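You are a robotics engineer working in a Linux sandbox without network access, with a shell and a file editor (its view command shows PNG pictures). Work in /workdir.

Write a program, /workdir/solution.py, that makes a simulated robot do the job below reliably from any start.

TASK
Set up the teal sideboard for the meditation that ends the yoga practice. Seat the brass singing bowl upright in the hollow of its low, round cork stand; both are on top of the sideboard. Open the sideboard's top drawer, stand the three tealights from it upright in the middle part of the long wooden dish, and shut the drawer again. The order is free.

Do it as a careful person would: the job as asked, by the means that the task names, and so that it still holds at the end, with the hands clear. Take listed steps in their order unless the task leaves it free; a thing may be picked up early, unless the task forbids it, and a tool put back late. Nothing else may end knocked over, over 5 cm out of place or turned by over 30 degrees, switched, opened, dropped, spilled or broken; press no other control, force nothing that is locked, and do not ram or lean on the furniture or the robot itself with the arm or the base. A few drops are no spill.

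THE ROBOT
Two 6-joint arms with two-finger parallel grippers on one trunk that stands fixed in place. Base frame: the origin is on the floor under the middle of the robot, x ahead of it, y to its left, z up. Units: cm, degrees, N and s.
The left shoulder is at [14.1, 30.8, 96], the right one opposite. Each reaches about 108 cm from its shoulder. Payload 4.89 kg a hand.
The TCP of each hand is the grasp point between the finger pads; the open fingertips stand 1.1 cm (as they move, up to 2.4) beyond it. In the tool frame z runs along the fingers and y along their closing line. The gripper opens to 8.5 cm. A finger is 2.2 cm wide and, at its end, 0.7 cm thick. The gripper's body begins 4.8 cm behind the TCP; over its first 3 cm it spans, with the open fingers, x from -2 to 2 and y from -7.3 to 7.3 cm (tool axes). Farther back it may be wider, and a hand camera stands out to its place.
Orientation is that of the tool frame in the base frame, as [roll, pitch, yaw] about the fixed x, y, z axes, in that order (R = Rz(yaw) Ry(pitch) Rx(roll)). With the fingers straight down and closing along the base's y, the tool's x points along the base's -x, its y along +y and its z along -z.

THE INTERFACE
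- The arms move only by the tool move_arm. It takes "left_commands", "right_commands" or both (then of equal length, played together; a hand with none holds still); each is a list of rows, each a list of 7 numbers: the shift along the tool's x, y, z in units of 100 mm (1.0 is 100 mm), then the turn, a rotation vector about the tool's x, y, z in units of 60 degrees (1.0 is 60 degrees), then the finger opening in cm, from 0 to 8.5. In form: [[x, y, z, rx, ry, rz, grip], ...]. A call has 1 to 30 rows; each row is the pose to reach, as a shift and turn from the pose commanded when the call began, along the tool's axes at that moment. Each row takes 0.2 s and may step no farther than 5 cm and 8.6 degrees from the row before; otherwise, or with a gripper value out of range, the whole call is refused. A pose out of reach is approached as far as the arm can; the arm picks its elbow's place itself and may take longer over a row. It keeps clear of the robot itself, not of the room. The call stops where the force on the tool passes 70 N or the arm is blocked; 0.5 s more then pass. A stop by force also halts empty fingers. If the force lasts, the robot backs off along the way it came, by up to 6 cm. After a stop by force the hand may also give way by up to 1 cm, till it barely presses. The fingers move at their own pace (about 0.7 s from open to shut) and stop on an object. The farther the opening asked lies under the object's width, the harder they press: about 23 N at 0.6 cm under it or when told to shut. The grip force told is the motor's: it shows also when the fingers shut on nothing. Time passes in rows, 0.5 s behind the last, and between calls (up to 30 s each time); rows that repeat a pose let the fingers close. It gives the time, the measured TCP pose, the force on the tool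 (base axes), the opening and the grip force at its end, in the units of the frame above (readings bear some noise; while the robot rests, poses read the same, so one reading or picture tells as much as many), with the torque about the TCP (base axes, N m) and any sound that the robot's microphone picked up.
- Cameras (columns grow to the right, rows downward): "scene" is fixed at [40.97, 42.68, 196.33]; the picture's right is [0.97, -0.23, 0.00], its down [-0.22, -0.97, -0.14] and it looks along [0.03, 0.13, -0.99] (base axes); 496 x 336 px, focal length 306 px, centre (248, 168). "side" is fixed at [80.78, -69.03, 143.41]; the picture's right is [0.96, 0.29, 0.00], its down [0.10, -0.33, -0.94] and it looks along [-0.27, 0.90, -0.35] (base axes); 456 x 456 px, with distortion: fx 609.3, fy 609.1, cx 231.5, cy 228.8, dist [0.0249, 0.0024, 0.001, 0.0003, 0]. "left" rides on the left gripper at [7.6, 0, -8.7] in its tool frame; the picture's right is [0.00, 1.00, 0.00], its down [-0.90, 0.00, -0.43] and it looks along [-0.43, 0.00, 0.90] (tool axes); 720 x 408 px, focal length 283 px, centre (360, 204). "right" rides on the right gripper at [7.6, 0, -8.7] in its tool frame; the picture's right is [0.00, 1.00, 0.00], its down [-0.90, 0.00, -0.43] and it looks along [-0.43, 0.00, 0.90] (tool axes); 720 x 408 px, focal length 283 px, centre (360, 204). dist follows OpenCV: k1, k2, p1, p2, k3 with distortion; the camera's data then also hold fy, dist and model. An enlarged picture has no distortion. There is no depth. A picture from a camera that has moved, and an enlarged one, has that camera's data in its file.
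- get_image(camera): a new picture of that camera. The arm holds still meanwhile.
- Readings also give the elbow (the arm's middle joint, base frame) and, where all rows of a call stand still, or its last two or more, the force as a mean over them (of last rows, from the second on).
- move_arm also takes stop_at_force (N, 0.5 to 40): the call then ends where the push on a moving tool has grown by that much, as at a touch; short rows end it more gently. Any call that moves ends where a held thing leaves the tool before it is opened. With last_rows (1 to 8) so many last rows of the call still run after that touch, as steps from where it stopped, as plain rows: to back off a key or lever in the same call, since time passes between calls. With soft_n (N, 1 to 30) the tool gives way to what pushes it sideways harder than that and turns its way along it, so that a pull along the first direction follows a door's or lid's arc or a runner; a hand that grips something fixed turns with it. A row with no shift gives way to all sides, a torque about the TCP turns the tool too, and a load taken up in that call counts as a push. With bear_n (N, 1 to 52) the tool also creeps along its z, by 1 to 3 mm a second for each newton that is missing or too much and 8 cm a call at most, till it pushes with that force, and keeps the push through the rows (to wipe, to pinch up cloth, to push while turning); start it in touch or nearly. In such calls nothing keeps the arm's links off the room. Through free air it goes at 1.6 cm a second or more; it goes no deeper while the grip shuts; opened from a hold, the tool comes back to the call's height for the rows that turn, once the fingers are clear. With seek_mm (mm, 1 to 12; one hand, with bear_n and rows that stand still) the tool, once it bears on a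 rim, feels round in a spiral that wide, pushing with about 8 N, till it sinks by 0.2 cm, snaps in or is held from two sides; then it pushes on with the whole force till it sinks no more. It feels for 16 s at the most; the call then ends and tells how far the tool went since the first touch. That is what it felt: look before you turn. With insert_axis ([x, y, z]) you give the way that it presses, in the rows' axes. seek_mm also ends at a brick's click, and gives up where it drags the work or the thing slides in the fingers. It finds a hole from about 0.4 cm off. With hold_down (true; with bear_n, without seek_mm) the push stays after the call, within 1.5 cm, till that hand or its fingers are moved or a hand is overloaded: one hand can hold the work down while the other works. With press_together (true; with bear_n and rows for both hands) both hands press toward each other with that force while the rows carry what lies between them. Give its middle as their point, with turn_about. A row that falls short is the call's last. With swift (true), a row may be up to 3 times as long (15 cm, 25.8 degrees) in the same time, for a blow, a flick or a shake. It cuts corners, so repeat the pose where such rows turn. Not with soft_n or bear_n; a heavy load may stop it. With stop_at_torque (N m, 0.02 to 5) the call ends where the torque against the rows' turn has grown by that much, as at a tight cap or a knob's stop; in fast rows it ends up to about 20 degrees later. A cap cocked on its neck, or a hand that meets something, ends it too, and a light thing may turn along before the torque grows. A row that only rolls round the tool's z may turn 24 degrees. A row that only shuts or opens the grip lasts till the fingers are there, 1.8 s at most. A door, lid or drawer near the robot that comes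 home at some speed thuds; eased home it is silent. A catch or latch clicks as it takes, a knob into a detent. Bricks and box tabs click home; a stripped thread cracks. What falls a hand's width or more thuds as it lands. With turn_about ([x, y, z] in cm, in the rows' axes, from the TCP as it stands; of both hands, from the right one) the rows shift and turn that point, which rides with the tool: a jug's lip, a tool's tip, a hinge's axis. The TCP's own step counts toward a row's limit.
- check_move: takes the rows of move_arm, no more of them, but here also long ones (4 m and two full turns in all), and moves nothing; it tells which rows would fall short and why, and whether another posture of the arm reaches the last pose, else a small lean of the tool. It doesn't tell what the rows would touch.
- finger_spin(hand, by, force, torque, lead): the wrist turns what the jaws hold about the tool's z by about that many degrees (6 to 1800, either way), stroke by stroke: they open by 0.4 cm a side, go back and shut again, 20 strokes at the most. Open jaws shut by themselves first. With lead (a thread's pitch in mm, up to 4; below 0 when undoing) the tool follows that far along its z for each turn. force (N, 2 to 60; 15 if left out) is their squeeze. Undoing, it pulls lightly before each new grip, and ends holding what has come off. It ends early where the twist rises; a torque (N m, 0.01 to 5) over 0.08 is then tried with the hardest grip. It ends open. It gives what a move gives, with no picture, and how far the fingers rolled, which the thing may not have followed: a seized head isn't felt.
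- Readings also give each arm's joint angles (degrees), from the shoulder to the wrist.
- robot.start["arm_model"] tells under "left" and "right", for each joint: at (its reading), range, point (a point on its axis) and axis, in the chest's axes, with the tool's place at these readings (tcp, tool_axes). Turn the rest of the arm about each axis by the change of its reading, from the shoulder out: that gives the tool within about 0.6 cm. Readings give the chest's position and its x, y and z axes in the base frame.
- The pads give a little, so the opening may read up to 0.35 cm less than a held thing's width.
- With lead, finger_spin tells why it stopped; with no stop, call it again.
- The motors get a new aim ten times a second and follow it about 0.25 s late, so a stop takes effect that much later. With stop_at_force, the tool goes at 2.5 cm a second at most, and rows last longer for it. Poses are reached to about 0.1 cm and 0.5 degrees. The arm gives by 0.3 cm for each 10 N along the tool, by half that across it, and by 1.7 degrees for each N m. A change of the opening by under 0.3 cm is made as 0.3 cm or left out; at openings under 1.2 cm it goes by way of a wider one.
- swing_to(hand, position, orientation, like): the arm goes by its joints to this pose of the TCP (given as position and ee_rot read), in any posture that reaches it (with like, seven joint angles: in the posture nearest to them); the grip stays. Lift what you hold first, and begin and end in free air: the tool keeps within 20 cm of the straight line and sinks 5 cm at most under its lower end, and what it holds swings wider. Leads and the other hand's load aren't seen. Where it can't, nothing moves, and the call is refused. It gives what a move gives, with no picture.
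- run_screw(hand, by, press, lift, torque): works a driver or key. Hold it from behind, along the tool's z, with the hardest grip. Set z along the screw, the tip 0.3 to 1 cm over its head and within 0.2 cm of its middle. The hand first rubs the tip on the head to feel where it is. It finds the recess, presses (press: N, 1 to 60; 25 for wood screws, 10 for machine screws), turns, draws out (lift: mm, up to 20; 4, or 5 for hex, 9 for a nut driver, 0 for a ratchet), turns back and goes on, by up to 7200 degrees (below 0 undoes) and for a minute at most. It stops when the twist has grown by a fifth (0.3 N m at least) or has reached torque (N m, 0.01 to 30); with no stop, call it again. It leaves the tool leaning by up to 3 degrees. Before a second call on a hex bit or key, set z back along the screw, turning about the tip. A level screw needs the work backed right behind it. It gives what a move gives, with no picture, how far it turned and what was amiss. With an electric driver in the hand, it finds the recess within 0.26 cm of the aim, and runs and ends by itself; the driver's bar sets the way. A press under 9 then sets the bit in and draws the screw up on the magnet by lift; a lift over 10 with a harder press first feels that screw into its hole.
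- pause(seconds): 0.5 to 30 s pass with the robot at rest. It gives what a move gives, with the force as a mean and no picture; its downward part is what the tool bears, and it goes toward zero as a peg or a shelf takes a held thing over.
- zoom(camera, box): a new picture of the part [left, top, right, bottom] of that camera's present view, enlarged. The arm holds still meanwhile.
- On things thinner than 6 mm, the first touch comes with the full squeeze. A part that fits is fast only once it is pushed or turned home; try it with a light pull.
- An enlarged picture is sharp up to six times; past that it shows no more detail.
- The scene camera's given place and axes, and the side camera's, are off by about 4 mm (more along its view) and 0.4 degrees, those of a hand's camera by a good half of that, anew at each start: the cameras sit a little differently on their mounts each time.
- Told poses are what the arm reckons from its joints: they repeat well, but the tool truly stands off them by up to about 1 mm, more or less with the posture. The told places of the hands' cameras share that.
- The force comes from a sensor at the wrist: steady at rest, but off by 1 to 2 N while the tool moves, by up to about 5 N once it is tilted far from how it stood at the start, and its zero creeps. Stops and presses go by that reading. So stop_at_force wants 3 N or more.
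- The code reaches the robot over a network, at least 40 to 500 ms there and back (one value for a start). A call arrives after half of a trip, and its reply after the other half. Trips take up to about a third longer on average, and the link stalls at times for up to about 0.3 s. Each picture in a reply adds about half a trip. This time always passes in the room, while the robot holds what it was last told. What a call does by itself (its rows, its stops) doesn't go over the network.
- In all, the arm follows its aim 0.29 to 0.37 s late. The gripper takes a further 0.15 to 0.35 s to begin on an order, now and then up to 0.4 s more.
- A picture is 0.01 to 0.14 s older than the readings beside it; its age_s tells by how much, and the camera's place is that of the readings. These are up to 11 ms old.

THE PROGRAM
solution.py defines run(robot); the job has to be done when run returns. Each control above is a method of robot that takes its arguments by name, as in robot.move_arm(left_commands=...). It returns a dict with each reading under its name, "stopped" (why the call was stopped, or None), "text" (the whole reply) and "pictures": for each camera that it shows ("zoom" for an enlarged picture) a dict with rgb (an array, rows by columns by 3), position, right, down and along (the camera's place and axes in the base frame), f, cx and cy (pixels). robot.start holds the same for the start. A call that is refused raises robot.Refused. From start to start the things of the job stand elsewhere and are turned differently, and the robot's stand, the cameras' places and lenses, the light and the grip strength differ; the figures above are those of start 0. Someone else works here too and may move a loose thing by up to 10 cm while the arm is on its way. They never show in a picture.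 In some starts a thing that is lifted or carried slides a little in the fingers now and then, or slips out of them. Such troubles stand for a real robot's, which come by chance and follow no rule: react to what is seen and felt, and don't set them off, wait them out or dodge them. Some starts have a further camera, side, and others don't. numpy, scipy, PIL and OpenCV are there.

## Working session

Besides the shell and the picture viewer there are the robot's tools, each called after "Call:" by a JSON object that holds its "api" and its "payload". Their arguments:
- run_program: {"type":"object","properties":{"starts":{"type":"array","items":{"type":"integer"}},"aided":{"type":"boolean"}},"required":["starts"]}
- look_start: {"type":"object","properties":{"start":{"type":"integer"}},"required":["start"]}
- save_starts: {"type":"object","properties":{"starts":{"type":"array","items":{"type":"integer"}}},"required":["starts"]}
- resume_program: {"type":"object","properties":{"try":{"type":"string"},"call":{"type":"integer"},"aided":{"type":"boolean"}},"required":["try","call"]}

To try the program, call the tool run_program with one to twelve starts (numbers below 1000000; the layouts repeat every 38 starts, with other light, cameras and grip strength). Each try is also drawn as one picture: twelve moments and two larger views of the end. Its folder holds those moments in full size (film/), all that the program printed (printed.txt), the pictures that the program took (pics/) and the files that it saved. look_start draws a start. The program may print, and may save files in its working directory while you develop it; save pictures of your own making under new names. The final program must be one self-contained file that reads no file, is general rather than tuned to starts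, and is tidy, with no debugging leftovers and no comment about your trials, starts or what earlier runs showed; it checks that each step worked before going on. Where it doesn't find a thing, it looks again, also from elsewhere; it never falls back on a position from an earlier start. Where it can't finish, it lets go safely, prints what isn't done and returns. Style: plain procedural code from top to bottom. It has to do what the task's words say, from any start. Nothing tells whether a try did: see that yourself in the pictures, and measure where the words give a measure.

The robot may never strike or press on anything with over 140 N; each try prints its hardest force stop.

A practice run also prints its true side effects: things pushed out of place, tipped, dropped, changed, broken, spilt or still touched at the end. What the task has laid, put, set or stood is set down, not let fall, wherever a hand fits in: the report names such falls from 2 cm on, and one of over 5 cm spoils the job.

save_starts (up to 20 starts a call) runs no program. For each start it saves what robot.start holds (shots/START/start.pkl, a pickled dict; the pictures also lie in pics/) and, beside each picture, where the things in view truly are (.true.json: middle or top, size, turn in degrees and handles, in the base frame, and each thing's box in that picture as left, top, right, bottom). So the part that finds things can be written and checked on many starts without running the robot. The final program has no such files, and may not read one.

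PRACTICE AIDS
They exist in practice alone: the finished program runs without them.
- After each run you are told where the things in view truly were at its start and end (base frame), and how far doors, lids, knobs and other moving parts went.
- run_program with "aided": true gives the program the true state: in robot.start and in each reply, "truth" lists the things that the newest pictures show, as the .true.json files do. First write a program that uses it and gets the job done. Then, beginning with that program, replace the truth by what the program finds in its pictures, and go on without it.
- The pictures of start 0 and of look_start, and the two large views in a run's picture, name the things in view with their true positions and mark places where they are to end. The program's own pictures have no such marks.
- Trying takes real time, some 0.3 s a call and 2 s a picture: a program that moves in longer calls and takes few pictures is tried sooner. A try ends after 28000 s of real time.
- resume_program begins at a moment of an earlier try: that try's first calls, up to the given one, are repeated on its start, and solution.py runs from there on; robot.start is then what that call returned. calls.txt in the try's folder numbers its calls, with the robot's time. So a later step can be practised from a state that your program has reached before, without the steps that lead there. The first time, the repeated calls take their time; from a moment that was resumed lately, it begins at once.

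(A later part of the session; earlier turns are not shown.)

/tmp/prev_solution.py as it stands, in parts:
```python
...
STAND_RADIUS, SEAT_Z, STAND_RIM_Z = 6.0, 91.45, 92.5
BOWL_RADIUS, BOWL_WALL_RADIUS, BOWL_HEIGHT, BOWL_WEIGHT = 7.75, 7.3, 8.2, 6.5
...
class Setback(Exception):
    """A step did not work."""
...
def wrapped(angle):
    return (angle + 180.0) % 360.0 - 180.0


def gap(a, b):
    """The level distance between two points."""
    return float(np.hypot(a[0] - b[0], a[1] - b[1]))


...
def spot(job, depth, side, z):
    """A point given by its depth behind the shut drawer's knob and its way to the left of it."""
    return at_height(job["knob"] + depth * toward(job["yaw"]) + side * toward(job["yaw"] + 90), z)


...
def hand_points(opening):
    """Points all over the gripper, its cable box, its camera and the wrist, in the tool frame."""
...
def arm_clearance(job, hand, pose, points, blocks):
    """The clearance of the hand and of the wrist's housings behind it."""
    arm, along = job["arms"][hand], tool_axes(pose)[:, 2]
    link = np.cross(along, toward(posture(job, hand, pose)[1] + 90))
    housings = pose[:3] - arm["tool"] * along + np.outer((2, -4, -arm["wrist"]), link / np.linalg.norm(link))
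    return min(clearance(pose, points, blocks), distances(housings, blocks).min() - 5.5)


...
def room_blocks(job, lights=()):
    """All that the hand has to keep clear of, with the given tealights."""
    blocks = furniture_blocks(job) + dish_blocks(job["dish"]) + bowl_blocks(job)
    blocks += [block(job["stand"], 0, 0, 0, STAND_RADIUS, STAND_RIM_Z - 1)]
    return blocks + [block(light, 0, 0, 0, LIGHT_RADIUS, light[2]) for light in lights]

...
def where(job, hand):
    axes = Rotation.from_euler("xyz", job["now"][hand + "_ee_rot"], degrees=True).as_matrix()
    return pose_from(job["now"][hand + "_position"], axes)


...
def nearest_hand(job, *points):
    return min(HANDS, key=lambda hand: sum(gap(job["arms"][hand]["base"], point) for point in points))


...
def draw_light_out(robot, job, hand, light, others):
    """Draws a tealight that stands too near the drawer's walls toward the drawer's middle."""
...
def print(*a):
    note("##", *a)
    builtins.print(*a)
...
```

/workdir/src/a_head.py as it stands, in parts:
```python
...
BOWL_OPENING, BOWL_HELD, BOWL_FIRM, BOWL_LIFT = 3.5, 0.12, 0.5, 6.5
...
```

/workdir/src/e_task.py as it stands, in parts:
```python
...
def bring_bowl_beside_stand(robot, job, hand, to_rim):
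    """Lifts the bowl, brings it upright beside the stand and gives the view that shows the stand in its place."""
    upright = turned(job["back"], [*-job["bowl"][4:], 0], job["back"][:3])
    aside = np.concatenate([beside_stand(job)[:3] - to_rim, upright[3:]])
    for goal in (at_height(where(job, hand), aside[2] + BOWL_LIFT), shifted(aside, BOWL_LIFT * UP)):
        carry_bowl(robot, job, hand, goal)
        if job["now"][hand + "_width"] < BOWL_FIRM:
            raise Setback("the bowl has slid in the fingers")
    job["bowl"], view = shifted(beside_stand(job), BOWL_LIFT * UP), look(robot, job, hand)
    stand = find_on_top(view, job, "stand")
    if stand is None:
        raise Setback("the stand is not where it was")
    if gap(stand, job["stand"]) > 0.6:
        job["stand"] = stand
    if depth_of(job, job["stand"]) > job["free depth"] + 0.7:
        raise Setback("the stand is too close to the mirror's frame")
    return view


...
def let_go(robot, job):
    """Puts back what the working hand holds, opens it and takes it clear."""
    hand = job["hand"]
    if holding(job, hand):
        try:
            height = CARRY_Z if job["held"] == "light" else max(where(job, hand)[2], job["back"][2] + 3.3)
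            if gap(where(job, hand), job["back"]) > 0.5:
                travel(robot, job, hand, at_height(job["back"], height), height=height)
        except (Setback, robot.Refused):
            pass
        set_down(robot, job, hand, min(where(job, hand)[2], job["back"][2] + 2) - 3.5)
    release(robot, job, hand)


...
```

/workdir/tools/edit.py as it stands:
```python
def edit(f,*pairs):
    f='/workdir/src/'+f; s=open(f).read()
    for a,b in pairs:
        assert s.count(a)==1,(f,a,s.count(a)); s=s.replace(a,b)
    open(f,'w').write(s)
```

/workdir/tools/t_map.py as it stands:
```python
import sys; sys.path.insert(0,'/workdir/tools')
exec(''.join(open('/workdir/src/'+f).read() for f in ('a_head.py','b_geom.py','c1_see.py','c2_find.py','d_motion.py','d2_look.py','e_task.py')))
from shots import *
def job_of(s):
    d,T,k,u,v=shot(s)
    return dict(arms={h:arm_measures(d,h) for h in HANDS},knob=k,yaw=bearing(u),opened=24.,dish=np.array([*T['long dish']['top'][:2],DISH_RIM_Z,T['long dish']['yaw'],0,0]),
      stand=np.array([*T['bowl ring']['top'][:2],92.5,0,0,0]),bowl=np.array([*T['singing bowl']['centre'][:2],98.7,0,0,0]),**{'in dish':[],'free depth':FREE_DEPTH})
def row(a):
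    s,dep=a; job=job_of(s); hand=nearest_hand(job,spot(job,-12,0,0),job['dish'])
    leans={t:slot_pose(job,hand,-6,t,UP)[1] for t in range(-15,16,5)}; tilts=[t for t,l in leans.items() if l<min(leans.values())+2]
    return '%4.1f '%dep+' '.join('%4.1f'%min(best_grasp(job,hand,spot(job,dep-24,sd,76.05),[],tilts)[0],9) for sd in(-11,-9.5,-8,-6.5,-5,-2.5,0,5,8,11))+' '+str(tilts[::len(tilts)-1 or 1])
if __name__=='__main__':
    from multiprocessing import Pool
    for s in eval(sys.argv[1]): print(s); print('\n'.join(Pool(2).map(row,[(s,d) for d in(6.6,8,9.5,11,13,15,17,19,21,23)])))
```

```bash
cd /workdir && python3 - <<'E'
import sys; sys.path.insert(0,'tools')
from edit import edit
edit('e_task.py',
('''            raise Setback("the bowl has slid in the fingers")
    job["bowl"], view''','''            raise Setback("the bowl has slid in the fingers")
    if gap(job["bowl"], job["stand"]) < BOWL_RADIUS + STAND_RADIUS - 3:
        job["back"] = aside
    job["bowl"], view'''),
('''max(where(job, hand)[2], job["back"][2] + 3.3)''','''job["back"][2] + BOWL_LIFT'''))
E
grep -n "no room" -B12 -A25 runs/029_start104/trace.txt | cut -c1-260 | head -90; python3 tools/summ.py runs/029_* | sed 's/.*drags/drags/'
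```

```text
103-82 look lower_into_dish/stand_one_light
104-   F dish [76.57, -6.48, 95.55, -89.67, 0.0, 0.0] ERR [0.08, 0.07, 0.33]
105-83 t 206.1 r 20 [77.11, -12.46, 94.03, 0.4, -14.8, -0.2] uv (13.08, 7.53) F [0.0, 0.6, 0.9] w 3.76 {'stop_at_force': 3.5} stopped in row 18 (right hand): the force on the tool changed by as much as was asked; the commanded pose now lies on the row's line, 
106-84 t 207.6 r 2 [77.11, -12.46, 94.04, 0.4, -14.8, -0.2] uv (13.08, 7.53) F [0.1, 0.5, 0.2] w 4.76 {} 
107-85 t 209.2 r 5 [77.08, -12.48, 96.01, 0.4, -14.7, -0.2] uv (13.05, 7.51) F [0.8, 0.5, -1.6] w 4.76 {} 
108-86 t 211.3 r 7 [77.1, -12.49, 103.97, 0.4, -14.7, -0.2] uv (13.07, 7.5) F [0.6, 0.9, -1.0] w 4.76 {} 
109-87 look look_into_dish/stand_one_light
110-   F dish [76.55, -6.35, 95.55, -89.84, 0.0, 0.0] ERR [-0.05, 0.05, 0.16]
111-   F lights [[76.56, -12.51, 92.95], [76.36, -0.1, 92.95]] ERR [[-0.04, -0.01], [-0.04, 0.1]] true [([76.6, -12.5, 92.2], 1), ([76.4, -0.2, 92.2], 1)]
112-88 t 214.4 r 10 [51.98, -19.9, 100.12, -0.1, -25.2, 0.2] uv (-12.04, 0.07) F [0.5, 0.9, -0.3] w 8.53 {} 
113-89 look look_into_drawer/loose_lights
114-   F lights [[47.51, -30.48, 76.05]] ERR [[0.11, -0.08]] true [([47.4, -30.4, 75.3], 0)]
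115:## Setback: there is no room for the hand at the tealight.
116-90 t 219.8 r 5 [51.99, -19.86, 102.15, -0.1, -25.2, 0.2] uv (-12.03, 0.11) F [0.4, 0.5, -0.9] w 8.53 {} 
117-91 t 221.3 r 4 [51.97, -19.86, 104.06, -0.1, -25.2, 0.2] uv (-12.05, 0.11) F [0.9, 0.9, -0.5] w 8.53 {} 
118-92 t 223.0 r 5 [52.03, -19.94, 99.95, -0.3, -25.2, -0.3] uv (-11.99, 0.03) F [0.5, 0.7, 0.2] w 8.53 {} 
119-93 look look_into_drawer/loose_lights
120-   F lights [[47.5, -30.43, 76.05]] ERR [[0.1, -0.03]] true [([47.4, -30.4, 75.3], 0)]
121-94 t 228.7 r 7 [47.77, -29.8, 99.98, 10.2, -25.2, -24.7] uv (-16.25, -9.83) F [-0.6, -0.1, 0.6] w 0.0 {} 
122-95 t 231.0 r 8 [47.72, -29.77, 89.73, 10.0, -24.7, -25.1] uv (-16.3, -9.8) F [0.1, -0.4, 0.9] w 0.0 {} 
123-96 t 232.5 r 4 [47.73, -29.67, 89.75, 9.9, -25.1, -25.2] uv (-16.29, -9.7) F [-0.1, -0.9, 0.1] w 0.0 {} 
124-97 t 237.3 r 21 [47.79, -29.67, 79.77, 10.1, -25.0, -24.9] uv (-16.23, -9.7) F [-0.1, -0.1, -0.1] w 0.0 {'stop_at_force': 4} 
125-98 t 239.8 r 12 [47.76, -29.7, 78.76, 10.2, -24.8, -24.6] uv (-16.26, -9.73) F [-0.6, 0.1, 1.6] w 0.0 {'stop_at_force': 3.5} stopped in row 10 (right hand): the force on the tool changed by as much as was asked; the commanded pose now lies on the row's lin
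126-99 t 241.3 r 4 [47.76, -29.7, 78.76, 10.2, -24.8, -24.6] uv (-16.26, -9.73) F [-1.2, -0.4, 4.1] w 0.0 {} 
127-100 t 245.4 r 17 [51.91, -25.24, 78.64, 10.1, -24.9, -24.7] uv (-12.11, -5.27) F [-0.1, -0.4, 0.2] w 0.0 {'stop_at_force': 12} 
128-101 t 247.3 r 6 [51.92, -25.21, 81.69, 10.1, -24.8, -24.7] uv (-12.1, -5.24) F [-0.3, -0.3, -0.9] w 0.0 {} 
129-102 t 250.2 r 11 [51.93, -25.15, 99.94, 10.1, -24.8, -24.7] uv (-12.09, -5.18) F [-0.3, 0.0, 0.0] w 0.0 {} 
130-103 t 252.3 r 7 [52.04, -20.01, 100.01, -0.5, -25.0, -0.4] uv (-11.98, -0.04) F [0.8, 0.6, 0.3] w 8.53 {} 
131-104 look look_into_drawer/loose_lights
132-   F lights [[48.71, -29.21, 76.05]] ERR [[0.01, -0.11]] true [([48.7, -29.1, 75.3], 0)]
133-105 t 257.4 r 7 [49.03, -28.49, 99.98, 0.0, -25.1, -24.8] uv (-14.99, -8.52) F [0.1, 0.1, -0.2] w 0.0 {} 
134-106 t 259.6 r 8 [49.01, -28.56, 89.7, 0.0, -25.1, -24.9] uv (-15.01, -8.59) F [0.0, -0.5, 0.4] w 0.0 {} 
135-107 t 261.1 r 4 [48.95, -28.42, 89.73, 0.3, -24.9, -25.3] uv (-15.07, -8.45) F [0.1, 0.6, 0.5] w 0.0 {} 
136-108 t 266.0 r 21 [49.01, -28.5, 79.7, -0.0, -25.2, -24.9] uv (-15.01, -8.53) F [0.9, -0.3, 0.6] w 0.0 {'stop_at_force': 4} 
137-109 t 268.7 r 12 [49.0, -28.51, 78.78, -0.0, -25.2, -24.9] uv (-15.02, -8.54) F [0.6, 0.5, 0.8] w 0.0 {'stop_at_force': 3.5} stopped in row 11 (right hand): the force on the tool changed by as much as was asked; the commanded pose now lies on the row's lin
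138-110 t 270.2 r 4 [48.99, -28.51, 78.77, -0.0, -25.2, -24.9] uv (-15.03, -8.54) F [-0.4, -0.1, 3.2] w 0.0 {} 
139-111 t 272.7 r 13 [50.72, -26.69, 78.77, -0.0, -25.2, -24.9] uv (-13.3, -6.72) F [-1.0, 0.6, 3.6] w 0.0 {'stop_at_force': 12} stopped in row 9 (right hand): the force on the tool changed by as much as was asked; the commanded pose now lies on the row's line
140-112 t 274.6 r 6 [50.6, -26.75, 81.62, -0.0, -25.2, -24.9] uv (-13.42, -6.78) F [-0.3, -1.0, -0.6] w 0.0 {} 
drags 0 from [[14, 7], [10, -1], [14, -9]]
drags 3 from [[10, 11], [7, 0], [9, -9]]
drags 3 from [[12, 10], [12, 0], [7, -8]]
drags 1 from [[14, 7], [12, 0], [10, -6]]
drags 5 from [[11, 10], [7, 1], [7, -10]]
drags 3 from [[12, 10], [12, 0], [7, -7]]
drags 1 from [[11, 7], [10, 0], [13, -10]]
drags 2 from [[11, 9], [9, 0], [8, -8]]
drags 0 from [[12, 9], [10, -1], [10, -7]]
drags 4 from [[13, 9], [10, 0], [10, -9]]
drags 3 from [[12, 9], [12, 0], [10, -10]]
drags 1 from [[11, 7], [8, 1], [13, -5]]
```

```bash
cd /workdir && sed -n 140,185p runs/029_start104/trace.txt | cut -c1-230; grep -h "w 0.0 {'stop_at_force': 12}" -B2 runs/029_*/trace.txt | cut -c1-150 | sed 's/stopped in row/STOP/' | awk '{print}' | grep -v "^--" | sed -E 's/^[0-9]+ t [0-9.]+ //' | head -90
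```

```text
112 t 274.6 r 6 [50.6, -26.75, 81.62, -0.0, -25.2, -24.9] uv (-13.42, -6.78) F [-0.3, -1.0, -0.6] w 0.0 {} 
113 t 277.4 r 11 [50.62, -26.81, 99.99, -0.0, -25.1, -24.8] uv (-13.4, -6.84) F [-0.1, 0.3, -0.5] w 0.0 {} 
114 t 279.6 r 7 [52.0, -20.01, 100.01, -0.3, -25.0, -0.1] uv (-12.02, -0.04) F [0.9, 0.6, -0.4] w 8.53 {} 
115 look look_into_drawer/loose_lights
   F lights [[50.13, -27.81, 76.05]] ERR [[0.03, 0.09]] true [([50.1, -27.9, 75.3], 0)]
116 t 283.1 r 10 [50.46, -27.54, 100.02, 40.0, -14.8, 0.1] uv (-13.56, -7.57) F [-0.6, 1.1, -0.5] w 5.0 {} 
117 t 285.6 r 9 [50.49, -27.5, 87.1, 39.9, -14.8, 0.1] uv (-13.53, -7.53) F [-0.2, -0.5, 0.3] w 5.0 {} 
118 t 288.8 r 12 [50.41, -27.54, 80.64, 40.3, -15.5, -0.3] uv (-13.61, -7.57) F [0.0, -0.4, 0.4] w 5.0 {'stop_at_force': 5} 
119 look light_near/take_light
   F lights [[50.17, -27.82, 76.05]] ERR [[0.07, 0.08]] true [([50.1, -27.9, 75.3], 0)]
120 t 290.1 r 2 [50.56, -27.52, 79.63, 39.9, -14.9, 0.1] uv (-13.46, -7.55) F [0.2, 0.6, -0.4] w 5.0 {'stop_at_force': 5} 
121 t 293.0 r 11 [50.51, -27.6, 77.09, 39.9, -14.8, 0.1] uv (-13.51, -7.63) F [0.2, -0.2, -0.4] w 5.0 {'stop_at_force': 4} 
122 look light_near/take_light
   F lights [[49.93, -28.03, 76.05]] ERR [[-0.17, -0.13]] true [([50.1, -27.9, 75.3], 0)]
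123 t 295.3 r 2 [50.51, -27.6, 77.1, 39.9, -14.8, 0.1] uv (-13.51, -7.63) F [0.4, -0.3, -0.3] w 3.8 {} 
124 t 298.6 r 13 [50.48, -27.53, 100.0, 39.9, -14.8, 0.1] uv (-13.54, -7.56) F [-0.7, -0.2, -0.3] w 3.8 {} 
125 t 301.1 r 9 [56.03, -19.99, 100.04, 0.1, -15.1, -0.2] uv (-7.99, -0.02) F [-0.5, -0.3, -0.3] w 3.8 {} 
126 t 303.7 r 10 [76.98, -6.38, 104.04, 0.3, -14.1, 0.4] uv (12.95, 13.61) F [0.1, 0.3, -0.4] w 3.8 {} 
127 look lower_into_dish/stand_one_light
   F dish [76.58, -6.4, 95.55, -89.72, 0.0, 0.0] ERR [0.0, 0.08, 0.28]
128 t 305.6 r 5 [76.94, -6.45, 100.09, 0.2, -14.7, 0.2] uv (12.91, 13.54) F [0.3, -0.4, 0.6] w 3.8 {} 
129 t 307.1 r 4 [76.97, -6.48, 99.96, 0.2, -15.1, -0.1] uv (12.94, 13.51) F [0.4, 1.4, 0.0] w 3.8 {} 
130 t 309.6 r 9 [77.05, -6.45, 96.03, 0.2, -15.1, -0.1] uv (13.02, 13.54) F [0.1, 0.1, 0.9] w 3.8 {'stop_at_force': 4} 
131 look lower_into_dish/stand_one_light
   F dish [76.57, -6.44, 95.55, -89.71, 0.0, 0.0] ERR [0.04, 0.07, 0.29]
132 t 313.9 r 20 [77.04, -6.47, 94.01, 0.2, -15.1, -0.1] uv (13.01, 13.52) F [0.6, 0.3, 1.7] w 3.8 {'stop_at_force': 3.5} stopped in row 18 (right hand): the force on the tool changed by as much as was asked; the commanded pose no
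133 t 315.4 r 2 [77.04, -6.47, 94.02, 0.2, -15.1, -0.1] uv (13.01, 13.52) F [0.2, 0.5, 0.7] w 4.67 {} 
134 t 317.1 r 5 [77.02, -6.4, 96.05, 0.2, -15.1, -0.1] uv (12.99, 13.59) F [1.2, 0.3, -0.3] w 4.67 {} 
135 t 319.2 r 7 [77.02, -6.42, 103.96, 0.3, -13.4, 0.7] uv (12.99, 13.57) F [-0.2, 0.3, -0.6] w 4.67 {} 
136 look look_into_dish/stand_one_light
   F dish [76.56, -6.42, 95.55, -89.58, 0.0, 0.0] ERR [0.02, 0.06, 0.42]
   F lights [[76.36, -0.08, 92.95], [76.56, -6.48, 92.95], [76.58, -12.51, 92.95]] ERR [[-0.04, 0.12], [-0.04, 0.02], [-0.02, -0.01]] true [([76.6, -12.5, 92.2], 1), ([76.4, -0.2, 92.2], 1), ([76.6, -6.5, 92.2], 1)]
137 t 321.8 r 8 [59.99, -6.59, 111.96, 0.4, -13.1, 1.0] uv (-4.04, 13.39) F [0.9, 0.8, -0.2] w 4.67 {} 
138 t 326.3 r 19 [49.3, -67.09, 125.02, 0.4, -0.3, 0.1] uv (-14.69, -47.12) F [-0.8, 1.0, 0.1] w 4.67 {} 
139 t 332.2 l 26 [35.44, -19.41, 103.98, 3.8, 37.8, -6.3] uv (-28.58, 0.55) F [0.0, 0.7, 1.3] w 6.04 {} 
140 t 335.1 l 11 [35.45, -19.42, 86.28, 3.8, 37.8, -6.4] uv (-28.57, 0.54) F [0.5, 0.2, 1.7] w 6.0 {} 
141 look look_at_knob/slide_drawer
   F knob [40.61, -19.98, 80.0] ERR [-0.19, 0.02, 0.0]
142 t 336.8 l 4 [37.68, -19.67, 83.15, 3.8, 37.7, -6.3] uv (-26.34, 0.31) F [-0.6, 0.4, 1.2] w 6.0 {} 
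143 t 339.6 l 11 [40.1, -19.98, 79.99, 3.8, 37.8, -6.3] uv (-23.92, 0.0) F [-0.3, -0.1, 1.1] w 6.0 {'stop_at_force': 6} 
144 t 341.9 l 2 [40.12, -20.0, 79.99, 4.0, 37.9, -6.5] uv (-23.9, -0.02) F [-0.2, 0.3, 1.6] w 3.69 {} 
145 t 351.4 l 21 [61.99, -20.03, 80.0, 4.1, 38.3, -5.4] uv (-2.03, -0.05) F [-3.7, -2.4, 0.6] w 3.69 {'stop_at_force': 20, 'soft_n': 4} 
146 t 356.1 l 20 [63.41, -20.01, 79.98, 4.4, 38.2, -5.4] uv (-0.61, -0.03) F [-3.5, -5.0, 0.9] w 3.69 {'stop_at_force': 8} 
147 t 358.2 l 21 [63.57, -20.0, 79.96, 4.4, 38.1, -5.5] uv (-0.45, -0.02) F [-2.2, -3.9, 0.9] w 3.69 {'stop_at_force': 8} stopped in row 7 (left hand): the force on the tool changed by as much as was asked; the commanded pose now 
148 t 360.5 l 2 [63.57, -20.0, 79.95, 4.5, 38.1, -5.5] uv (-0.45, -0.02) F [-0.9, 0.1, 1.1] w 6.04 {} 
149 t 362.6 l 7 [58.62, -19.52, 86.28, 4.3, 38.5, -5.3] uv (-5.4, 0.46) F [0.2, 0.2, 0.9] w 6.04 {} 
r 12 [42.95, -14.53, 78.75, -0.1, -24.8, 0.1] uv (-16.26, 0.45) F [0.2, 0.2, 0.5] w 0.0 {'stop_at_force': 3.5} STOP 9 (right hand)
r 4 [42.95, -14.53, 78.75, -0.1, -24.8, 0.1] uv (-16.26, 0.45) F [-0.7, 0.2, 3.3] w 0.0 {} 
r 11 [46.62, -14.96, 78.62, -0.1, -24.8, 0.1] uv (-12.59, 0.01) F [0.1, 0.0, 0.1] w 0.0 {'stop_at_force': 12} 
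r 12 [45.09, -23.22, 78.72, -129.8, 35.1, 0.1] uv (-14.12, -8.24) F [-0.2, 1.2, 0.1] w 0.0 {'stop_at_force': 3.5} STOP 9 (right h
r 4 [45.09, -23.21, 78.71, -129.8, 35.2, 0.1] uv (-14.12, -8.23) F [-0.8, 1.1, 2.7] w 0.0 {} 
r 10 [46.76, -20.19, 78.71, -129.6, 35.0, -0.3] uv (-12.45, -5.22) F [-1.4, 0.1, 2.8] w 0.0 {'stop_at_force': 12} 
r 12 [44.91, -5.32, 78.51, 170.4, 25.2, -40.2] uv (-14.3, 9.66) F [-0.7, -1.9, -0.5] w 0.0 {'stop_at_force': 3.5} STOP 11 (right
r 4 [44.91, -5.32, 78.5, 170.4, 25.2, -40.3] uv (-14.3, 9.66) F [-1.9, -1.4, 2.0] w 0.0 {} 
r 15 [46.26, -10.27, 78.51, 170.4, 25.0, -40.2] uv (-12.95, 4.71) F [-0.5, 1.2, 2.6] w 0.0 {'stop_at_force': 12} 
r 12 [47.06, -10.39, 78.75, 119.6, 35.0, 0.2] uv (-12.13, 9.65) F [0.9, 1.0, 1.5] w 0.0 {'stop_at_force': 3.5} STOP 9 (right hand
r 4 [47.06, -10.39, 78.75, 119.7, 35.1, 0.2] uv (-12.13, 9.65) F [0.7, 0.9, 3.7] w 0.0 {} 
r 13 [46.56, -14.82, 78.76, 119.7, 35.1, 0.1] uv (-12.63, 5.22) F [1.4, 2.9, 3.4] w 0.0 {'stop_at_force': 12} 
r 12 [43.02, -27.0, 78.78, -10.3, -25.1, -24.9] uv (-16.17, -6.96) F [1.0, 1.6, 1.3] w 0.0 {'stop_at_force': 3.5} STOP 10 (right 
r 4 [43.02, -27.0, 78.77, -10.3, -25.1, -25.0] uv (-16.17, -6.96) F [0.7, 1.1, 4.0] w 0.0 {} 
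r 11 [46.57, -25.38, 78.76, -10.3, -25.2, -25.1] uv (-12.62, -5.34) F [-1.6, 0.7, 7.8] w 0.0 {'stop_at_force': 12} 
l 12 [86.89, -0.37, 95.19, 145.1, -30.2, -0.1] uv (27.68, 19.7) F [-0.2, 0.2, 1.6] w 0.0 {'stop_at_force': 3.5} STOP 11 (left ha
l 4 [86.89, -0.36, 95.19, 145.1, -30.3, -0.2] uv (27.68, 19.71) F [0.1, 0.0, 2.7] w 0.0 {} 
l 4 [85.78, -0.33, 95.18, 145.1, -30.4, -0.2] uv (26.57, 19.74) F [1.7, 0.3, 4.2] w 0.0 {'stop_at_force': 12} 
l 12 [94.08, 7.18, 95.1, 145.1, -29.9, 0.1] uv (30.19, 22.09) F [-1.0, -1.8, 4.0] w 0.0 {'stop_at_force': 3.5} STOP 11 (left han
l 4 [94.07, 7.18, 95.09, 145.1, -29.9, 0.1] uv (30.18, 22.09) F [-0.5, -1.9, 5.8] w 0.0 {} 
l 11 [90.41, 7.18, 95.08, 145.1, -30.2, 0.0] uv (26.52, 22.1) F [1.9, -2.3, 6.3] w 0.0 {'stop_at_force': 12} 
r 12 [47.7, -18.52, 78.82, -0.0, -25.0, 0.1] uv (-16.32, 1.45) F [1.0, 0.7, 0.9] w 0.0 {'stop_at_force': 3.5} STOP 9 (right hand):
r 4 [47.7, -18.51, 78.82, -0.0, -25.0, 0.1] uv (-16.32, 1.46) F [0.4, 0.8, 3.4] w 0.0 {} 
r 12 [50.71, -19.64, 78.83, 0.0, -25.1, 0.2] uv (-13.31, 0.33) F [1.3, 1.7, 2.1] w 0.0 {'stop_at_force': 12} STOP 11 (right hand):
r 12 [51.39, -10.81, 78.78, -50.4, -35.0, -0.2] uv (-12.64, 9.16) F [1.0, 1.3, 1.5] w 0.0 {'stop_at_force': 3.5} STOP 9 (right ha
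r 4 [51.38, -10.81, 78.77, -50.4, -35.0, -0.2] uv (-12.65, 9.16) F [0.4, 1.0, 4.1] w 0.0 {} 
r 11 [52.19, -14.65, 78.79, -49.8, -35.1, 0.0] uv (-11.84, 5.32) F [0.9, 3.9, 3.3] w 0.0 {'stop_at_force': 12} 
r 12 [47.76, -29.7, 78.76, 10.2, -24.8, -24.6] uv (-16.26, -9.73) F [-0.6, 0.1, 1.6] w 0.0 {'stop_at_force': 3.5} STOP 10 (right 
r 4 [47.76, -29.7, 78.76, 10.2, -24.8, -24.6] uv (-16.26, -9.73) F [-1.2, -0.4, 4.1] w 0.0 {} 
r 17 [51.91, -25.24, 78.64, 10.1, -24.9, -24.7] uv (-12.11, -5.27) F [-0.1, -0.4, 0.2] w 0.0 {'stop_at_force': 12} 
r 12 [49.0, -28.51, 78.78, -0.0, -25.2, -24.9] uv (-15.02, -8.54) F [0.6, 0.5, 0.8] w 0.0 {'stop_at_force': 3.5} STOP 11 (right 
r 4 [48.99, -28.51, 78.77, -0.0, -25.2, -24.9] uv (-15.03, -8.54) F [-0.4, -0.1, 3.2] w 0.0 {} 
r 13 [50.72, -26.69, 78.77, -0.0, -25.2, -24.9] uv (-13.3, -6.72) F [-1.0, 0.6, 3.6] w 0.0 {'stop_at_force': 12} STOP 9 (right h
l 12 [93.51, 0.99, 95.1, 144.9, -30.1, 0.1] uv (29.49, 20.97) F [-0.5, -0.5, 2.9] w 0.0 {'stop_at_force': 3.5} STOP 11 (left han
l 4 [93.5, 1.0, 95.1, 144.9, -30.2, 0.1] uv (29.48, 20.98) F [-0.5, -0.9, 4.8] w 0.0 {} 
l 9 [90.63, 0.97, 95.11, 145.2, -30.1, -0.3] uv (26.61, 20.95) F [2.2, -0.9, 4.7] w 0.0 {'stop_at_force': 12} 
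r 12 [42.59, -15.91, 78.71, 30.1, -35.1, 0.2] uv (-16.37, -5.91) F [1.7, 1.5, -0.9] w 0.0 {'stop_at_force': 3.5} STOP 10 (right h
r 4 [42.59, -15.91, 78.71, 30.1, -35.2, 0.2] uv (-16.37, -5.91) F [0.9, 1.5, 2.2] w 0.0 {} 
r 12 [45.23, -15.59, 78.74, 30.1, -35.1, 0.3] uv (-13.73, -5.59) F [0.8, 1.2, 1.7] w 0.0 {'stop_at_force': 12} STOP 10 (right han
r 12 [43.8, -16.06, 78.76, 29.5, -25.0, -0.3] uv (-15.16, -6.06) F [1.8, 0.7, 0.3] w 0.0 {'stop_at_force': 3.5} STOP 10 (right ha
r 4 [43.8, -16.06, 78.75, 29.5, -25.0, -0.3] uv (-15.16, -6.06) F [1.2, 0.2, 2.6] w 0.0 {} 
r 12 [46.5, -12.78, 78.59, 29.5, -25.0, -0.3] uv (-12.46, -2.78) F [0.8, 1.0, -1.2] w 0.0 {'stop_at_force': 12} 
l 12 [88.14, 11.78, 95.1, 145.2, -30.2, 0.1] uv (29.15, 21.81) F [0.9, 1.2, 0.6] w 0.0 {'stop_at_force': 3.5} STOP 12 (left hand
l 4 [88.14, 11.78, 95.09, 145.2, -30.2, 0.1] uv (29.15, 21.81) F [1.0, 1.0, 2.5] w 0.0 {} 
l 8 [85.61, 11.8, 95.08, 145.2, -30.3, -0.0] uv (26.62, 21.83) F [3.1, 0.3, 3.5] w 0.0 {'stop_at_force': 12} 
l 12 [98.37, 11.69, 95.13, 145.6, -30.2, 0.3] uv (29.2, 21.64) F [-1.4, 0.8, -0.5] w 0.0 {'stop_at_force': 3.5} STOP 11 (left ha
l 4 [98.37, 11.7, 95.12, 145.6, -30.3, 0.3] uv (29.2, 21.65) F [-0.9, 0.4, 1.1] w 0.0 {} 
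l 8 [95.68, 11.68, 95.12, 145.6, -30.3, 0.2] uv (26.51, 21.63) F [1.2, -0.1, 2.0] w 0.0 {'stop_at_force': 12} 
r 12 [48.47, -27.25, 78.65, -9.8, -24.7, -25.2] uv (-15.61, -7.22) F [-0.7, -0.7, 2.1] w 0.0 {'stop_at_force': 3.5} STOP 11 (righ
r 4 [48.47, -27.25, 78.65, -9.8, -24.7, -25.2] uv (-15.61, -7.22) F [-1.2, -1.0, 4.6] w 0.0 {} 
r 11 [51.47, -25.28, 78.64, -9.7, -25.0, -24.9] uv (-12.61, -5.25) F [-2.2, -1.8, 4.2] w 0.0 {'stop_at_force': 12} 
l 12 [95.11, 3.01, 95.13, 144.9, -34.8, 0.0] uv (31.02, 23.05) F [1.0, -0.3, 2.4] w 0.0 {'stop_at_force': 3.5} STOP 11 (left han
l 4 [95.1, 3.02, 95.13, 144.9, -34.9, -0.0] uv (31.01, 23.06) F [0.3, -0.5, 3.6] w 0.0 {} 
l 13 [90.5, 3.01, 95.11, 144.8, -35.2, -0.3] uv (26.41, 23.05) F [2.8, 0.0, 5.8] w 0.0 {'stop_at_force': 12} 
r 12 [45.64, -28.34, 78.78, 50.7, -24.8, 0.5] uv (-13.46, -8.39) F [0.2, -0.1, 0.9] w 0.0 {'stop_at_force': 3.5} STOP 9 (right ha
r 4 [45.63, -28.34, 78.78, 50.6, -24.8, 0.4] uv (-13.47, -8.39) F [-0.7, -0.1, 3.4] w 0.0 {} 
r 11 [48.47, -25.59, 78.65, 50.6, -24.8, 0.4] uv (-10.63, -5.64) F [0.1, -0.4, 0.6] w 0.0 {'stop_at_force': 12} 
l 12 [88.57, 1.21, 95.1, 144.8, -30.2, -0.2] uv (29.47, 21.17) F [-0.7, 0.2, 1.1] w 0.0 {'stop_at_force': 3.5} STOP 11 (left han
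l 4 [88.57, 1.21, 95.09, 144.8, -30.3, -0.2] uv (29.47, 21.17) F [-0.2, 0.1, 2.8] w 0.0 {} 
l 9 [85.63, 1.21, 95.08, 144.9, -30.2, 0.0] uv (26.53, 21.17) F [0.3, -0.2, 2.7] w 0.0 {'stop_at_force': 12} 
l 12 [85.99, 1.24, 95.1, 144.9, -29.9, -0.0] uv (26.89, 21.2) F [-0.9, 0.5, 1.2] w 0.0 {'stop_at_force': 3.5} STOP 12 (left hand
l 4 [85.99, 1.24, 95.1, 144.9, -30.0, 0.0] uv (26.89, 21.2) F [-0.8, 0.1, 2.7] w 0.0 {} 
l 2 [85.64, 1.28, 95.11, 144.9, -30.2, -0.1] uv (26.54, 21.24) F [0.1, 0.3, 2.2] w 0.0 {'stop_at_force': 12} 
l 12 [86.36, -2.96, 95.11, 144.9, -30.0, 0.0] uv (27.26, 17.0) F [-1.1, 0.5, 0.5] w 0.0 {'stop_at_force': 3.5} STOP 12 (left han
l 4 [86.42, -2.96, 95.08, 144.9, -30.1, -0.1] uv (27.32, 17.0) F [-0.7, 0.0, 2.5] w 0.0 {} 
l 3 [85.71, -2.95, 95.09, 144.9, -30.1, -0.2] uv (26.61, 17.01) F [0.3, 1.2, 3.3] w 0.0 {'stop_at_force': 12} 
r 12 [55.66, -18.94, 78.73, -120.1, 34.9, 0.2] uv (-13.35, -8.97) F [-1.9, -0.3, 4.4] w 0.0 {'stop_at_force': 3.5} STOP 10 (right
r 4 [55.66, -18.93, 78.73, -120.1, 34.9, 0.2] uv (-13.35, -8.96) F [-2.3, -0.8, 6.5] w 0.0 {} 
r 11 [56.49, -15.23, 78.74, -120.2, 35.0, 0.3] uv (-12.52, -5.26) F [-1.8, -2.3, 7.9] w 0.0 {'stop_at_force': 12} 
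r 12 [64.81, -14.96, 78.59, 130.2, -44.9, 0.4] uv (-4.2, -4.99) F [0.9, 0.4, 4.2] w 0.0 {'stop_at_force': 3.5} STOP 11 (right han
r 4 [64.8, -14.96, 78.58, 130.2, -45.0, 0.4] uv (-4.21, -4.99) F [0.5, 0.1, 6.2] w 0.0 {} 
r 10 [61.24, -14.93, 78.59, 130.1, -45.0, 0.3] uv (-7.77, -4.96) F [2.1, 0.3, 5.6] w 0.0 {'stop_at_force': 12} 
l 12 [98.2, 15.53, 95.08, 150.1, -30.1, -0.0] uv (29.19, 25.5) F [0.1, -0.3, 1.1] w 0.0 {'stop_at_force': 3.5} STOP 12 (left han
l 4 [98.2, 15.53, 95.07, 150.1, -30.1, -0.0] uv (29.19, 25.5) F [0.2, -0.1, 2.4] w 0.0 {} 
l 8 [95.56, 15.56, 95.08, 150.1, -30.1, -0.1] uv (26.55, 25.53) F [1.1, 0.2, 2.7] w 0.0 {'stop_at_force': 12} 
l 12 [91.92, 10.9, 95.16, 144.9, -29.8, -0.1] uv (27.76, 20.95) F [-0.4, -0.7, 2.9] w 0.0 {'stop_at_force': 3.5} STOP 11 (left h
l 4 [91.84, 10.92, 95.18, 144.9, -29.8, -0.2] uv (27.68, 20.97) F [0.6, -0.2, 3.8] w 0.0 {} 
l 5 [90.66, 10.93, 95.15, 144.9, -29.9, -0.2] uv (26.5, 20.98) F [1.4, -0.1, 3.6] w 0.0 {'stop_at_force': 12} 
```

```bash
cd /workdir && cat > tools/t_corner.py <<'E'
import sys; sys.path.insert(0,'/workdir/tools')
from t_map import *
import time
def travel(*a,**k): pass
OUT=[]
def drag(robot,job,hand,pose,shift): OUT.append((pose,shift))
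def one(a):
    s=a; job=job_of(s); hand=nearest_hand(job,spot(job,-12,0,0),job['dish']); res=[]
    for dep,sd in POS:
        light=spot(job,dep-24,sd,76.05)
        try:
            t=time.time(); draw_light_out(None,job,hand,light,[]); pose,shift=OUT[-1]
            res.append('%4.1f'%arm_clearance(job,hand,pose,hand_points(0.0),room_blocks(job))+'(%d,%d,%d)'%(wrapped(pose[3]-job['yaw']),pose[4],pose[5]))
        except Setback: res.append('NONE')
    return f"{s} {np.round(job['knob'][:2])} {job['yaw']:.0f} {hand[0]} "+' '.join(res)+' %.1fs'%(time.time()-t)
POS=[(6.6,-11.1),(7.3,-10.4),(6.6,-8),(9,-11.1),(6.6,0),(6.6,8),(6.6,11.1),(7.3,10.4),(9,11.1)]
if __name__=='__main__':
    seen={}
    for s in range(38):
        job=job_of(s); seen.setdefault((*np.round(job['knob'][:2]/2.5),round(job['yaw']),nearest_hand(job,spot(job,-12,0,0),job['dish'])),[]).append(s)
    print(seen); print(POS)
    from multiprocessing import Pool
    for r in Pool(2).imap(one,[v[0] for v in seen.values()]): print(r,flush=True)
E
OMP_NUM_THREADS=1 python3 tools/t_corner.py
```

```text
{(np.float64(24.0), np.float64(15.0), 45, 'left'): [0, 31], (np.float64(24.0), np.float64(-6.0), 0, 'right'): [1, 7, 8, 9, 11, 22, 25], (np.float64(26.0), np.float64(-4.0), 0, 'right'): [2, 3, 4, 5, 19, 23, 33, 35, 37], (np.float64(24.0), np.float64(-4.0), 0, 'right'): [6, 14, 16, 24, 29], (np.float64(28.0), np.float64(-6.0), 0, 'right'): [10, 12, 18], (np.float64(24.0), np.float64(-8.0), 0, 'right'): [13, 26, 36], (np.float64(26.0), np.float64(-8.0), 0, 'right'): [15, 28, 32], (np.float64(28.0), np.float64(-4.0), 0, 'right'): [17, 30], (np.float64(26.0), np.float64(-6.0), 0, 'right'): [20, 21, 27], (np.float64(28.0), np.float64(-8.0), 0, 'right'): [34]}
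[(6.6, -11.1), (7.3, -10.4), (6.6, -8), (9, -11.1), (6.6, 0), (6.6, 8), (6.6, 11.1), (7.3, 10.4), (9, 11.1)]multiprocessing.pool.RemoteTraceback: 
"""
Traceback (most recent call last):
  File "/workdir/tools/t_corner.py", line 12, in one
    t=time.time(); draw_light_out(None,job,hand,light,[]); pose,shift=OUT[-1]
                   ~~~~~~~~~~~~~~^^^^^^^^^^^^^^^^^^^^^^^^
  File "<string>", line 943, in draw_light_out
  File "<string>", line 599, in travel
  File "<string>", line 592, in rise
  File "<string>", line 547, in where
KeyError: 'now'
"""

The above exception was the direct cause of the following exception:

Traceback (most recent call last):
  File "/workdir/tools/t_corner.py", line 23, in <module>
    for r in Pool(2).imap(one,[v[0] for v in seen.values()]): print(r,flush=True)
             ~~~~~~~~~~~~^^^^^^^^^^^^^^^^^^^^^^^^^^^^^^^^^^^
KeyError: 'now'
```

```bash
cd /workdir && python3 - <<'E'
s=open('tools/t_corner.py').read()
s=s.replace("import time\n","import time, t_map\n").replace("def one(a):","t_map.travel=travel; t_map.drag=drag\ndef one(a):").replace("print(seen); ","")
open('tools/t_corner.py','w').write(s)
E
OMP_NUM_THREADS=1 python3 tools/t_corner.py
```

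```text
[(6.6, -11.1), (7.3, -10.4), (6.6, -8), (9, -11.1), (6.6, 0), (6.6, 8), (6.6, 11.1), (7.3, 10.4), (9, 11.1)]
0 [60. 38.] 45 l  0.1(20,-35,-25)  0.8(20,-35,-25)  0.3(30,-35,0)  0.9(-170,25,40)  0.5(30,-35,0)  0.3(-30,-35,0)  0.1(-20,-35,25)  0.1(-140,-10,-25)  0.9(170,25,-40) 1.5s
1 [ 59. -15.] -0 r  0.1(20,-35,-25)  0.1(140,-10,25)  0.3(30,-35,0)  0.9(-170,25,40)  0.5(-30,-35,0)  0.3(-30,-35,0)  0.1(-20,-35,25)  0.1(-140,-10,-25)  0.9(170,25,-40) 1.4s
2 [ 64. -10.] -0 r  0.1(20,-35,-25)  0.1(140,-10,25)  0.3(30,-35,0)  0.9(-170,25,40)  0.5(-30,-35,0)  0.3(-30,-35,0)  0.1(-20,-35,25)  0.1(-140,-10,-25)  0.9(170,25,-40) 1.7s
6 [ 59. -10.] -0 r  0.1(20,-35,-25)  0.1(140,-10,25)  0.3(30,-35,0)  0.9(-170,25,40)  0.5(-30,-35,0)  0.3(-30,-35,0)  0.1(-20,-35,25)  0.1(-140,-10,-25)  0.9(170,25,-40) 1.7s
10 [ 69. -15.] -0 r  0.1(20,-35,-25)  0.1(140,-10,25)  0.3(30,-35,0)  0.4(-90,0,-25)  0.5(-30,-35,0)  0.3(-30,-35,0)  0.1(-20,-35,25)  0.1(-140,-10,-25)  0.9(170,25,-40) 1.8s
13 [ 59. -20.] -0 r  0.1(20,-35,-25)  0.1(140,-10,25)  0.1(30,-25,0)  0.4(-90,0,-25)  0.5(-30,-35,0)  0.3(-30,-35,0)  0.1(-20,-35,25)  0.1(-140,-10,-25)  0.8(160,35,-40) 2.2s
15 [ 64. -20.] -0 r  0.1(20,-35,-25)  0.1(140,-10,25)  0.3(30,-35,0)  0.4(-90,0,-25)  0.5(-30,-35,0)  0.3(-30,-35,0)  0.1(-20,-35,25)  0.1(-140,-10,-25)  0.8(160,35,-40) 1.9s
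17 [ 69. -10.] -0 r  0.1(20,-35,-25)  0.1(140,-10,25)  0.3(30,-35,0)  0.9(-170,25,40)  0.5(-30,-35,0)  0.3(-30,-35,0)  0.1(-20,-35,25)  0.1(-140,-10,-25)  0.9(170,25,-40) 1.5s
20 [ 64. -15.] -0 r  0.1(20,-35,-25)  0.1(140,-10,25)  0.3(30,-35,0)  0.9(-170,25,40)  0.5(-30,-35,0)  0.3(-30,-35,0)  0.1(-20,-35,25)  0.1(-140,-10,-25)  0.9(170,25,-40) 1.9s
34 [ 69. -20.] -0 r  0.1(20,-35,-25)  0.1(140,-10,25)  0.3(30,-35,0)  0.4(-90,0,-25)  0.5(-30,-35,0)  0.3(-30,-35,0)  0.1(-20,-35,25)  0.1(-140,-10,-25)  0.8(160,35,-40) 2.1s
```

```bash
cd /workdir && cat > tools/t_drags.py <<'E'
import sys,re,glob,numpy as np
rows=[]
for f in sorted(sum([glob.glob(a+'/trace.txt') for a in sys.argv[1:]],[])):
    L=open(f).read().split('\n'); 
    for i,l in enumerate(L):
        if "w 0.0 {'stop_at_force': 12}" in l:
            P=lambda s:(np.array(eval(re.search(r'\d (\[.*?\]) uv',s).group(1))),np.array(eval(re.search(r'F (\[.*?\])',s).group(1))))
            p1,f1=P(l); p0,f0=P(L[i-1])
            if p1[2]>85 or "12}" in L[i-1]: continue
            j=i
            while "3.5}" in L[j-2] and False: pass
            _,fa=P(L[i-3]) if 'uv' in L[i-3] else (0,np.zeros(3))
            try:
                before=[x for x in L[:i] if 'F lights' in x][-1]; after=[x for x in L[i:] if 'F lights' in x][0]
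                B=np.array([c for c,_ in eval(before.split('true ')[1])]); A=eval(after.split('true ')[1])
            except Exception as e: continue
            b=B[np.argmin(np.linalg.norm(B[:,:2]-p0[:2],axis=1))]
            new=[(c,t) for c,t in A if np.linalg.norm(B-c,axis=1).min()>0.25 and c[2]<85]
            a,t=(np.array(new[0][0]),new[0][1]) if new else (b,0)
            d=p1[:2]-p0[:2]; ang=(np.degrees(np.arctan2(d[1],d[0]))-p0[3]+180)%360-180
            rows.append((np.linalg.norm((a-b)[:2])/np.linalg.norm(d),f"{f.split('/')[1]:14s} tilt {p0[4]:4.0f} roll {p0[5]:4.0f} dir-heading {ang:5.0f} dir {np.degrees(np.arctan2(d[1],d[0])):5.0f} hand {np.linalg.norm(d):.1f} light {np.linalg.norm((a-b)[:2]):.1f} t{t} z {p0[2]:.2f} F0 {np.round(f0-fa,1)} F1 {np.round(f1-fa,1)} {'STOP' if 'stopped' in l else ''}"))
for r in sorted(rows): print('%.2f'%r[0],r[1])
E
python3 tools/t_drags.py runs/02[4-9]_*
```

```text
0.30 029_start104   tilt  -25 roll  -25 dir-heading    37 dir    47 hand 6.1 light 1.8 t0 z 78.76 F0 [-1.1 -0.3  4.2] F1 [ 0.  -0.3  0.3] 
0.32 029_start89    tilt  -25 roll    0 dir-heading    -7 dir    44 hand 4.0 light 1.3 t0 z 78.78 F0 [-0.8  0.3  2.8] F1 [0. 0. 0.] 
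0.33 029_start105   tilt  -25 roll   -0 dir-heading    21 dir    51 hand 4.2 light 1.4 t0 z 78.75 F0 [ 0.5 -0.4  2.3] F1 [ 0.1  0.4 -1.5] 
0.37 026_start96    tilt  -25 roll    0 dir-heading   -15 dir   -14 hand 3.9 light 1.4 t0 z 78.77 F0 [-0.5  0.4  2.6] F1 [-0.8  0.9 -0.6] 
0.42 025_start8     tilt   25 roll  -25 dir-heading   154 dir    54 hand 5.7 light 2.4 t0 z 78.68 F0 [-0.3 -0.2  3.3] F1 [-0.2  0.  -0.8] 
0.46 029_start101   tilt  -25 roll    0 dir-heading    -7 dir    -7 hand 3.7 light 1.7 t0 z 78.75 F0 [-0.5 -0.1  3.1] F1 [ 0.3 -0.3 -0.1] 
0.48 026_start76    tilt  -25 roll   -0 dir-heading    -3 dir   -18 hand 3.9 light 1.9 t0 z 78.75 F0 [-1.1 -0.7  2.6] F1 [ 0.5 -0.5  0. ] 
0.55 025_start31    tilt  -25 roll    0 dir-heading   -25 dir    10 hand 4.1 light 2.3 t0 z 78.78 F0 [-0.7 -0.2  3.5] F1 [-1.   0.   0.4] 
0.59 026_start96    tilt   25 roll    0 dir-heading   177 dir    87 hand 3.9 light 2.3 t0 z 78.78 F0 [-1.5 -0.7  2.6] F1 [-0.3 -0.5  0. ] 
0.64 029_start105   tilt  -35 roll    0 dir-heading   -23 dir     7 hand 2.7 light 1.7 t0 z 78.71 F0 [-0.5  0.9  2.9] F1 [-0.6  0.6  2.4] STOP
0.65 024_start0     tilt  -25 roll   -0 dir-heading    -1 dir   -16 hand 1.5 light 0.9 t0 z 78.76 F0 [-1.   0.1  6.5] F1 [ 0.9 -0.3  2.3] STOP
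0.67 025_start18    tilt  -25 roll   -0 dir-heading   -11 dir    18 hand 3.2 light 2.1 t0 z 78.78 F0 [-0.9  0.1  4.1] F1 [-1.8  2.4  7.7] 
0.67 026_start87    tilt  -25 roll   -0 dir-heading   -13 dir     6 hand 3.6 light 2.4 t0 z 78.78 F0 [-0.1 -0.3  3.4] F1 [-1.5  1.6  7.3] 
0.70 026_start90    tilt    0 roll  -25 dir-heading   158 dir    68 hand 4.8 light 3.3 t0 z 78.52 F0 [-0.4 -0.3  3.2] F1 [-0.3 -2.3  3.9] 
0.73 026_start91    tilt  -35 roll   -0 dir-heading   -26 dir     4 hand 4.1 light 3.0 t0 z 78.73 F0 [-0.7 -0.3  3.6] F1 [0.3 1.  7. ] 
0.73 029_start104   tilt  -25 roll  -25 dir-heading    46 dir    46 hand 2.5 light 1.8 t0 z 78.77 F0 [-1.3  0.2  2.6] F1 [-1.9  0.9  3. ] STOP
0.75 026_start97    tilt   35 roll   -0 dir-heading  -165 dir    75 hand 4.5 light 3.3 t0 z 78.76 F0 [-0.2 -0.2  2.8] F1 [-0.5 -1.7  5.6] 
0.79 029_start93    tilt   35 roll    0 dir-heading  -163 dir    77 hand 3.8 light 3.0 t0 z 78.73 F0 [-0.2 -0.5  2.3] F1 [ 0.3 -2.   3.7] 
0.80 029_start102   tilt  -25 roll  -25 dir-heading    35 dir    25 hand 3.9 light 3.1 t0 z 78.77 F0 [-0.2 -0.2  2.8] F1 [-2.5 -0.6  6.6] 
0.82 026_start96    tilt    0 roll   40 dir-heading  -106 dir    74 hand 5.1 light 4.2 t0 z 78.27 F0 [0.3 0.3 2.7] F1 [-1.3 -0.5  4.5] 
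0.83 029_start101   tilt   35 roll    0 dir-heading  -169 dir    61 hand 3.5 light 2.9 t0 z 78.71 F0 [-0.5 -1.   2.9] F1 [-1.1 -2.   3. ] 
0.83 029_start104   tilt  -35 roll   -0 dir-heading   -28 dir   -78 hand 3.9 light 3.3 t0 z 78.77 F0 [-0.5  0.1  3.2] F1 [0.  3.  2.4] 
0.83 025_start6     tilt  -35 roll  -25 dir-heading    44 dir    74 hand 4.4 light 3.7 t0 z 78.66 F0 [-0.7 -0.1  3.1] F1 [-0.3 -1.7  3.7] 
0.85 025_start10    tilt   -0 roll   40 dir-heading  -109 dir    72 hand 5.0 light 4.3 t0 z 78.30 F0 [-0.2 -0.3  3.3] F1 [ 0.5 -1.6  4. ] 
0.85 025_start8     tilt   35 roll    0 dir-heading   180 dir    50 hand 3.2 light 2.8 t0 z 78.68 F0 [-0.1 -0.5  3.1] F1 [-0.9 -1.1  3.4] 
0.86 026_start93    tilt   35 roll    0 dir-heading  -163 dir    76 hand 3.8 light 3.3 t0 z 78.71 F0 [-0.3  0.2  2.6] F1 [-0.5 -1.7  2.7] 
0.87 024_start3     tilt   25 roll    0 dir-heading  -176 dir    64 hand 3.7 light 3.2 t0 z 78.75 F0 [-1.5 -1.1  6. ] F1 [-2.1 -3.4  6.4] 
0.87 024_start1     tilt   35 roll   -0 dir-heading  -168 dir    63 hand 4.1 light 3.5 t0 z 78.71 F0 [-1.4 -0.5  7.1] F1 [-1.3 -2.6  7.4] 
0.89 026_start76    tilt  -26 roll  -25 dir-heading    35 dir    90 hand 5.9 light 5.2 t0 z 78.72 F0 [-0.4 -0.1  3.6] F1 [ 0.  -1.1  3.5] 
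0.90 029_start93    tilt  -45 roll    0 dir-heading    49 dir   180 hand 3.6 light 3.2 t0 z 78.58 F0 [0.2 0.  2.7] F1 [1.8 0.2 2.1] 
0.90 024_start2     tilt  -25 roll  -25 dir-heading    42 dir    42 hand 4.6 light 4.1 t0 z 78.70 F0 [-1.3 -1.3  6.4] F1 [-3.  -1.7  7.1] 
0.91 025_start31    tilt  -35 roll    0 dir-heading   -23 dir    52 hand 3.9 light 3.5 t0 z 78.72 F0 [-0.1  0.2  3.1] F1 [-1.8 -1.6  6.4] 
0.91 026_start97    tilt   25 roll  -40 dir-heading   100 dir   -90 hand 5.1 light 4.6 t0 z 78.59 F0 [0.7 1.5 2.9] F1 [0.2 1.4 2.8] 
0.92 026_start92    tilt   35 roll    0 dir-heading   166 dir   -64 hand 4.3 light 4.0 t0 z 78.81 F0 [-0.8 -0.8  2.8] F1 [0.2 2.  3. ] 
0.93 029_start102   tilt   35 roll    0 dir-heading   144 dir   -96 hand 4.5 light 4.1 t0 z 78.75 F0 [-0.2  0.1  3.5] F1 [0.5 2.1 3.2] 
0.93 025_start4     tilt   35 roll  -40 dir-heading   129 dir   -71 hand 5.1 light 4.8 t0 z 78.49 F0 [-0.6 -0.4  3. ] F1 [-1.3 -1.4  3.7] 
0.94 025_start5     tilt  -35 roll    0 dir-heading   -25 dir   -75 hand 3.6 light 3.4 t0 z 78.79 F0 [-1.1 -0.1  3.1] F1 [-0.7  1.7  3.1] 
0.95 024_start3     tilt  -35 roll   -0 dir-heading    40 dir     9 hand 2.1 light 2.0 t0 z 78.74 F0 [-1.2 -1.3  5.3] F1 [ 0.9 -0.5  2.8] STOP
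0.97 029_start108   tilt  -25 roll  -25 dir-heading    43 dir    33 hand 3.6 light 3.5 t0 z 78.65 F0 [-0.2 -0.3  3.6] F1 [-1.2 -1.1  3.2] 
0.97 029_start101   tilt   25 roll  -40 dir-heading   115 dir   -75 hand 5.1 light 5.0 t0 z 78.50 F0 [-1.  -0.3  2.9] F1 [0.4 2.3 3.5] 
0.99 024_start0     tilt  -25 roll  -25 dir-heading    33 dir    88 hand 5.6 light 5.5 t0 z 78.73 F0 [-0.6 -0.2  5.6] F1 [-0.6 -2.7  5.8] 
2.84 029_start104   tilt  -25 roll    0 dir-heading   -21 dir   -21 hand 3.2 light 9.1 t0 z 78.82 F0 [0.2 0.  2.2] F1 [1.1 0.9 0.9] STOP
```

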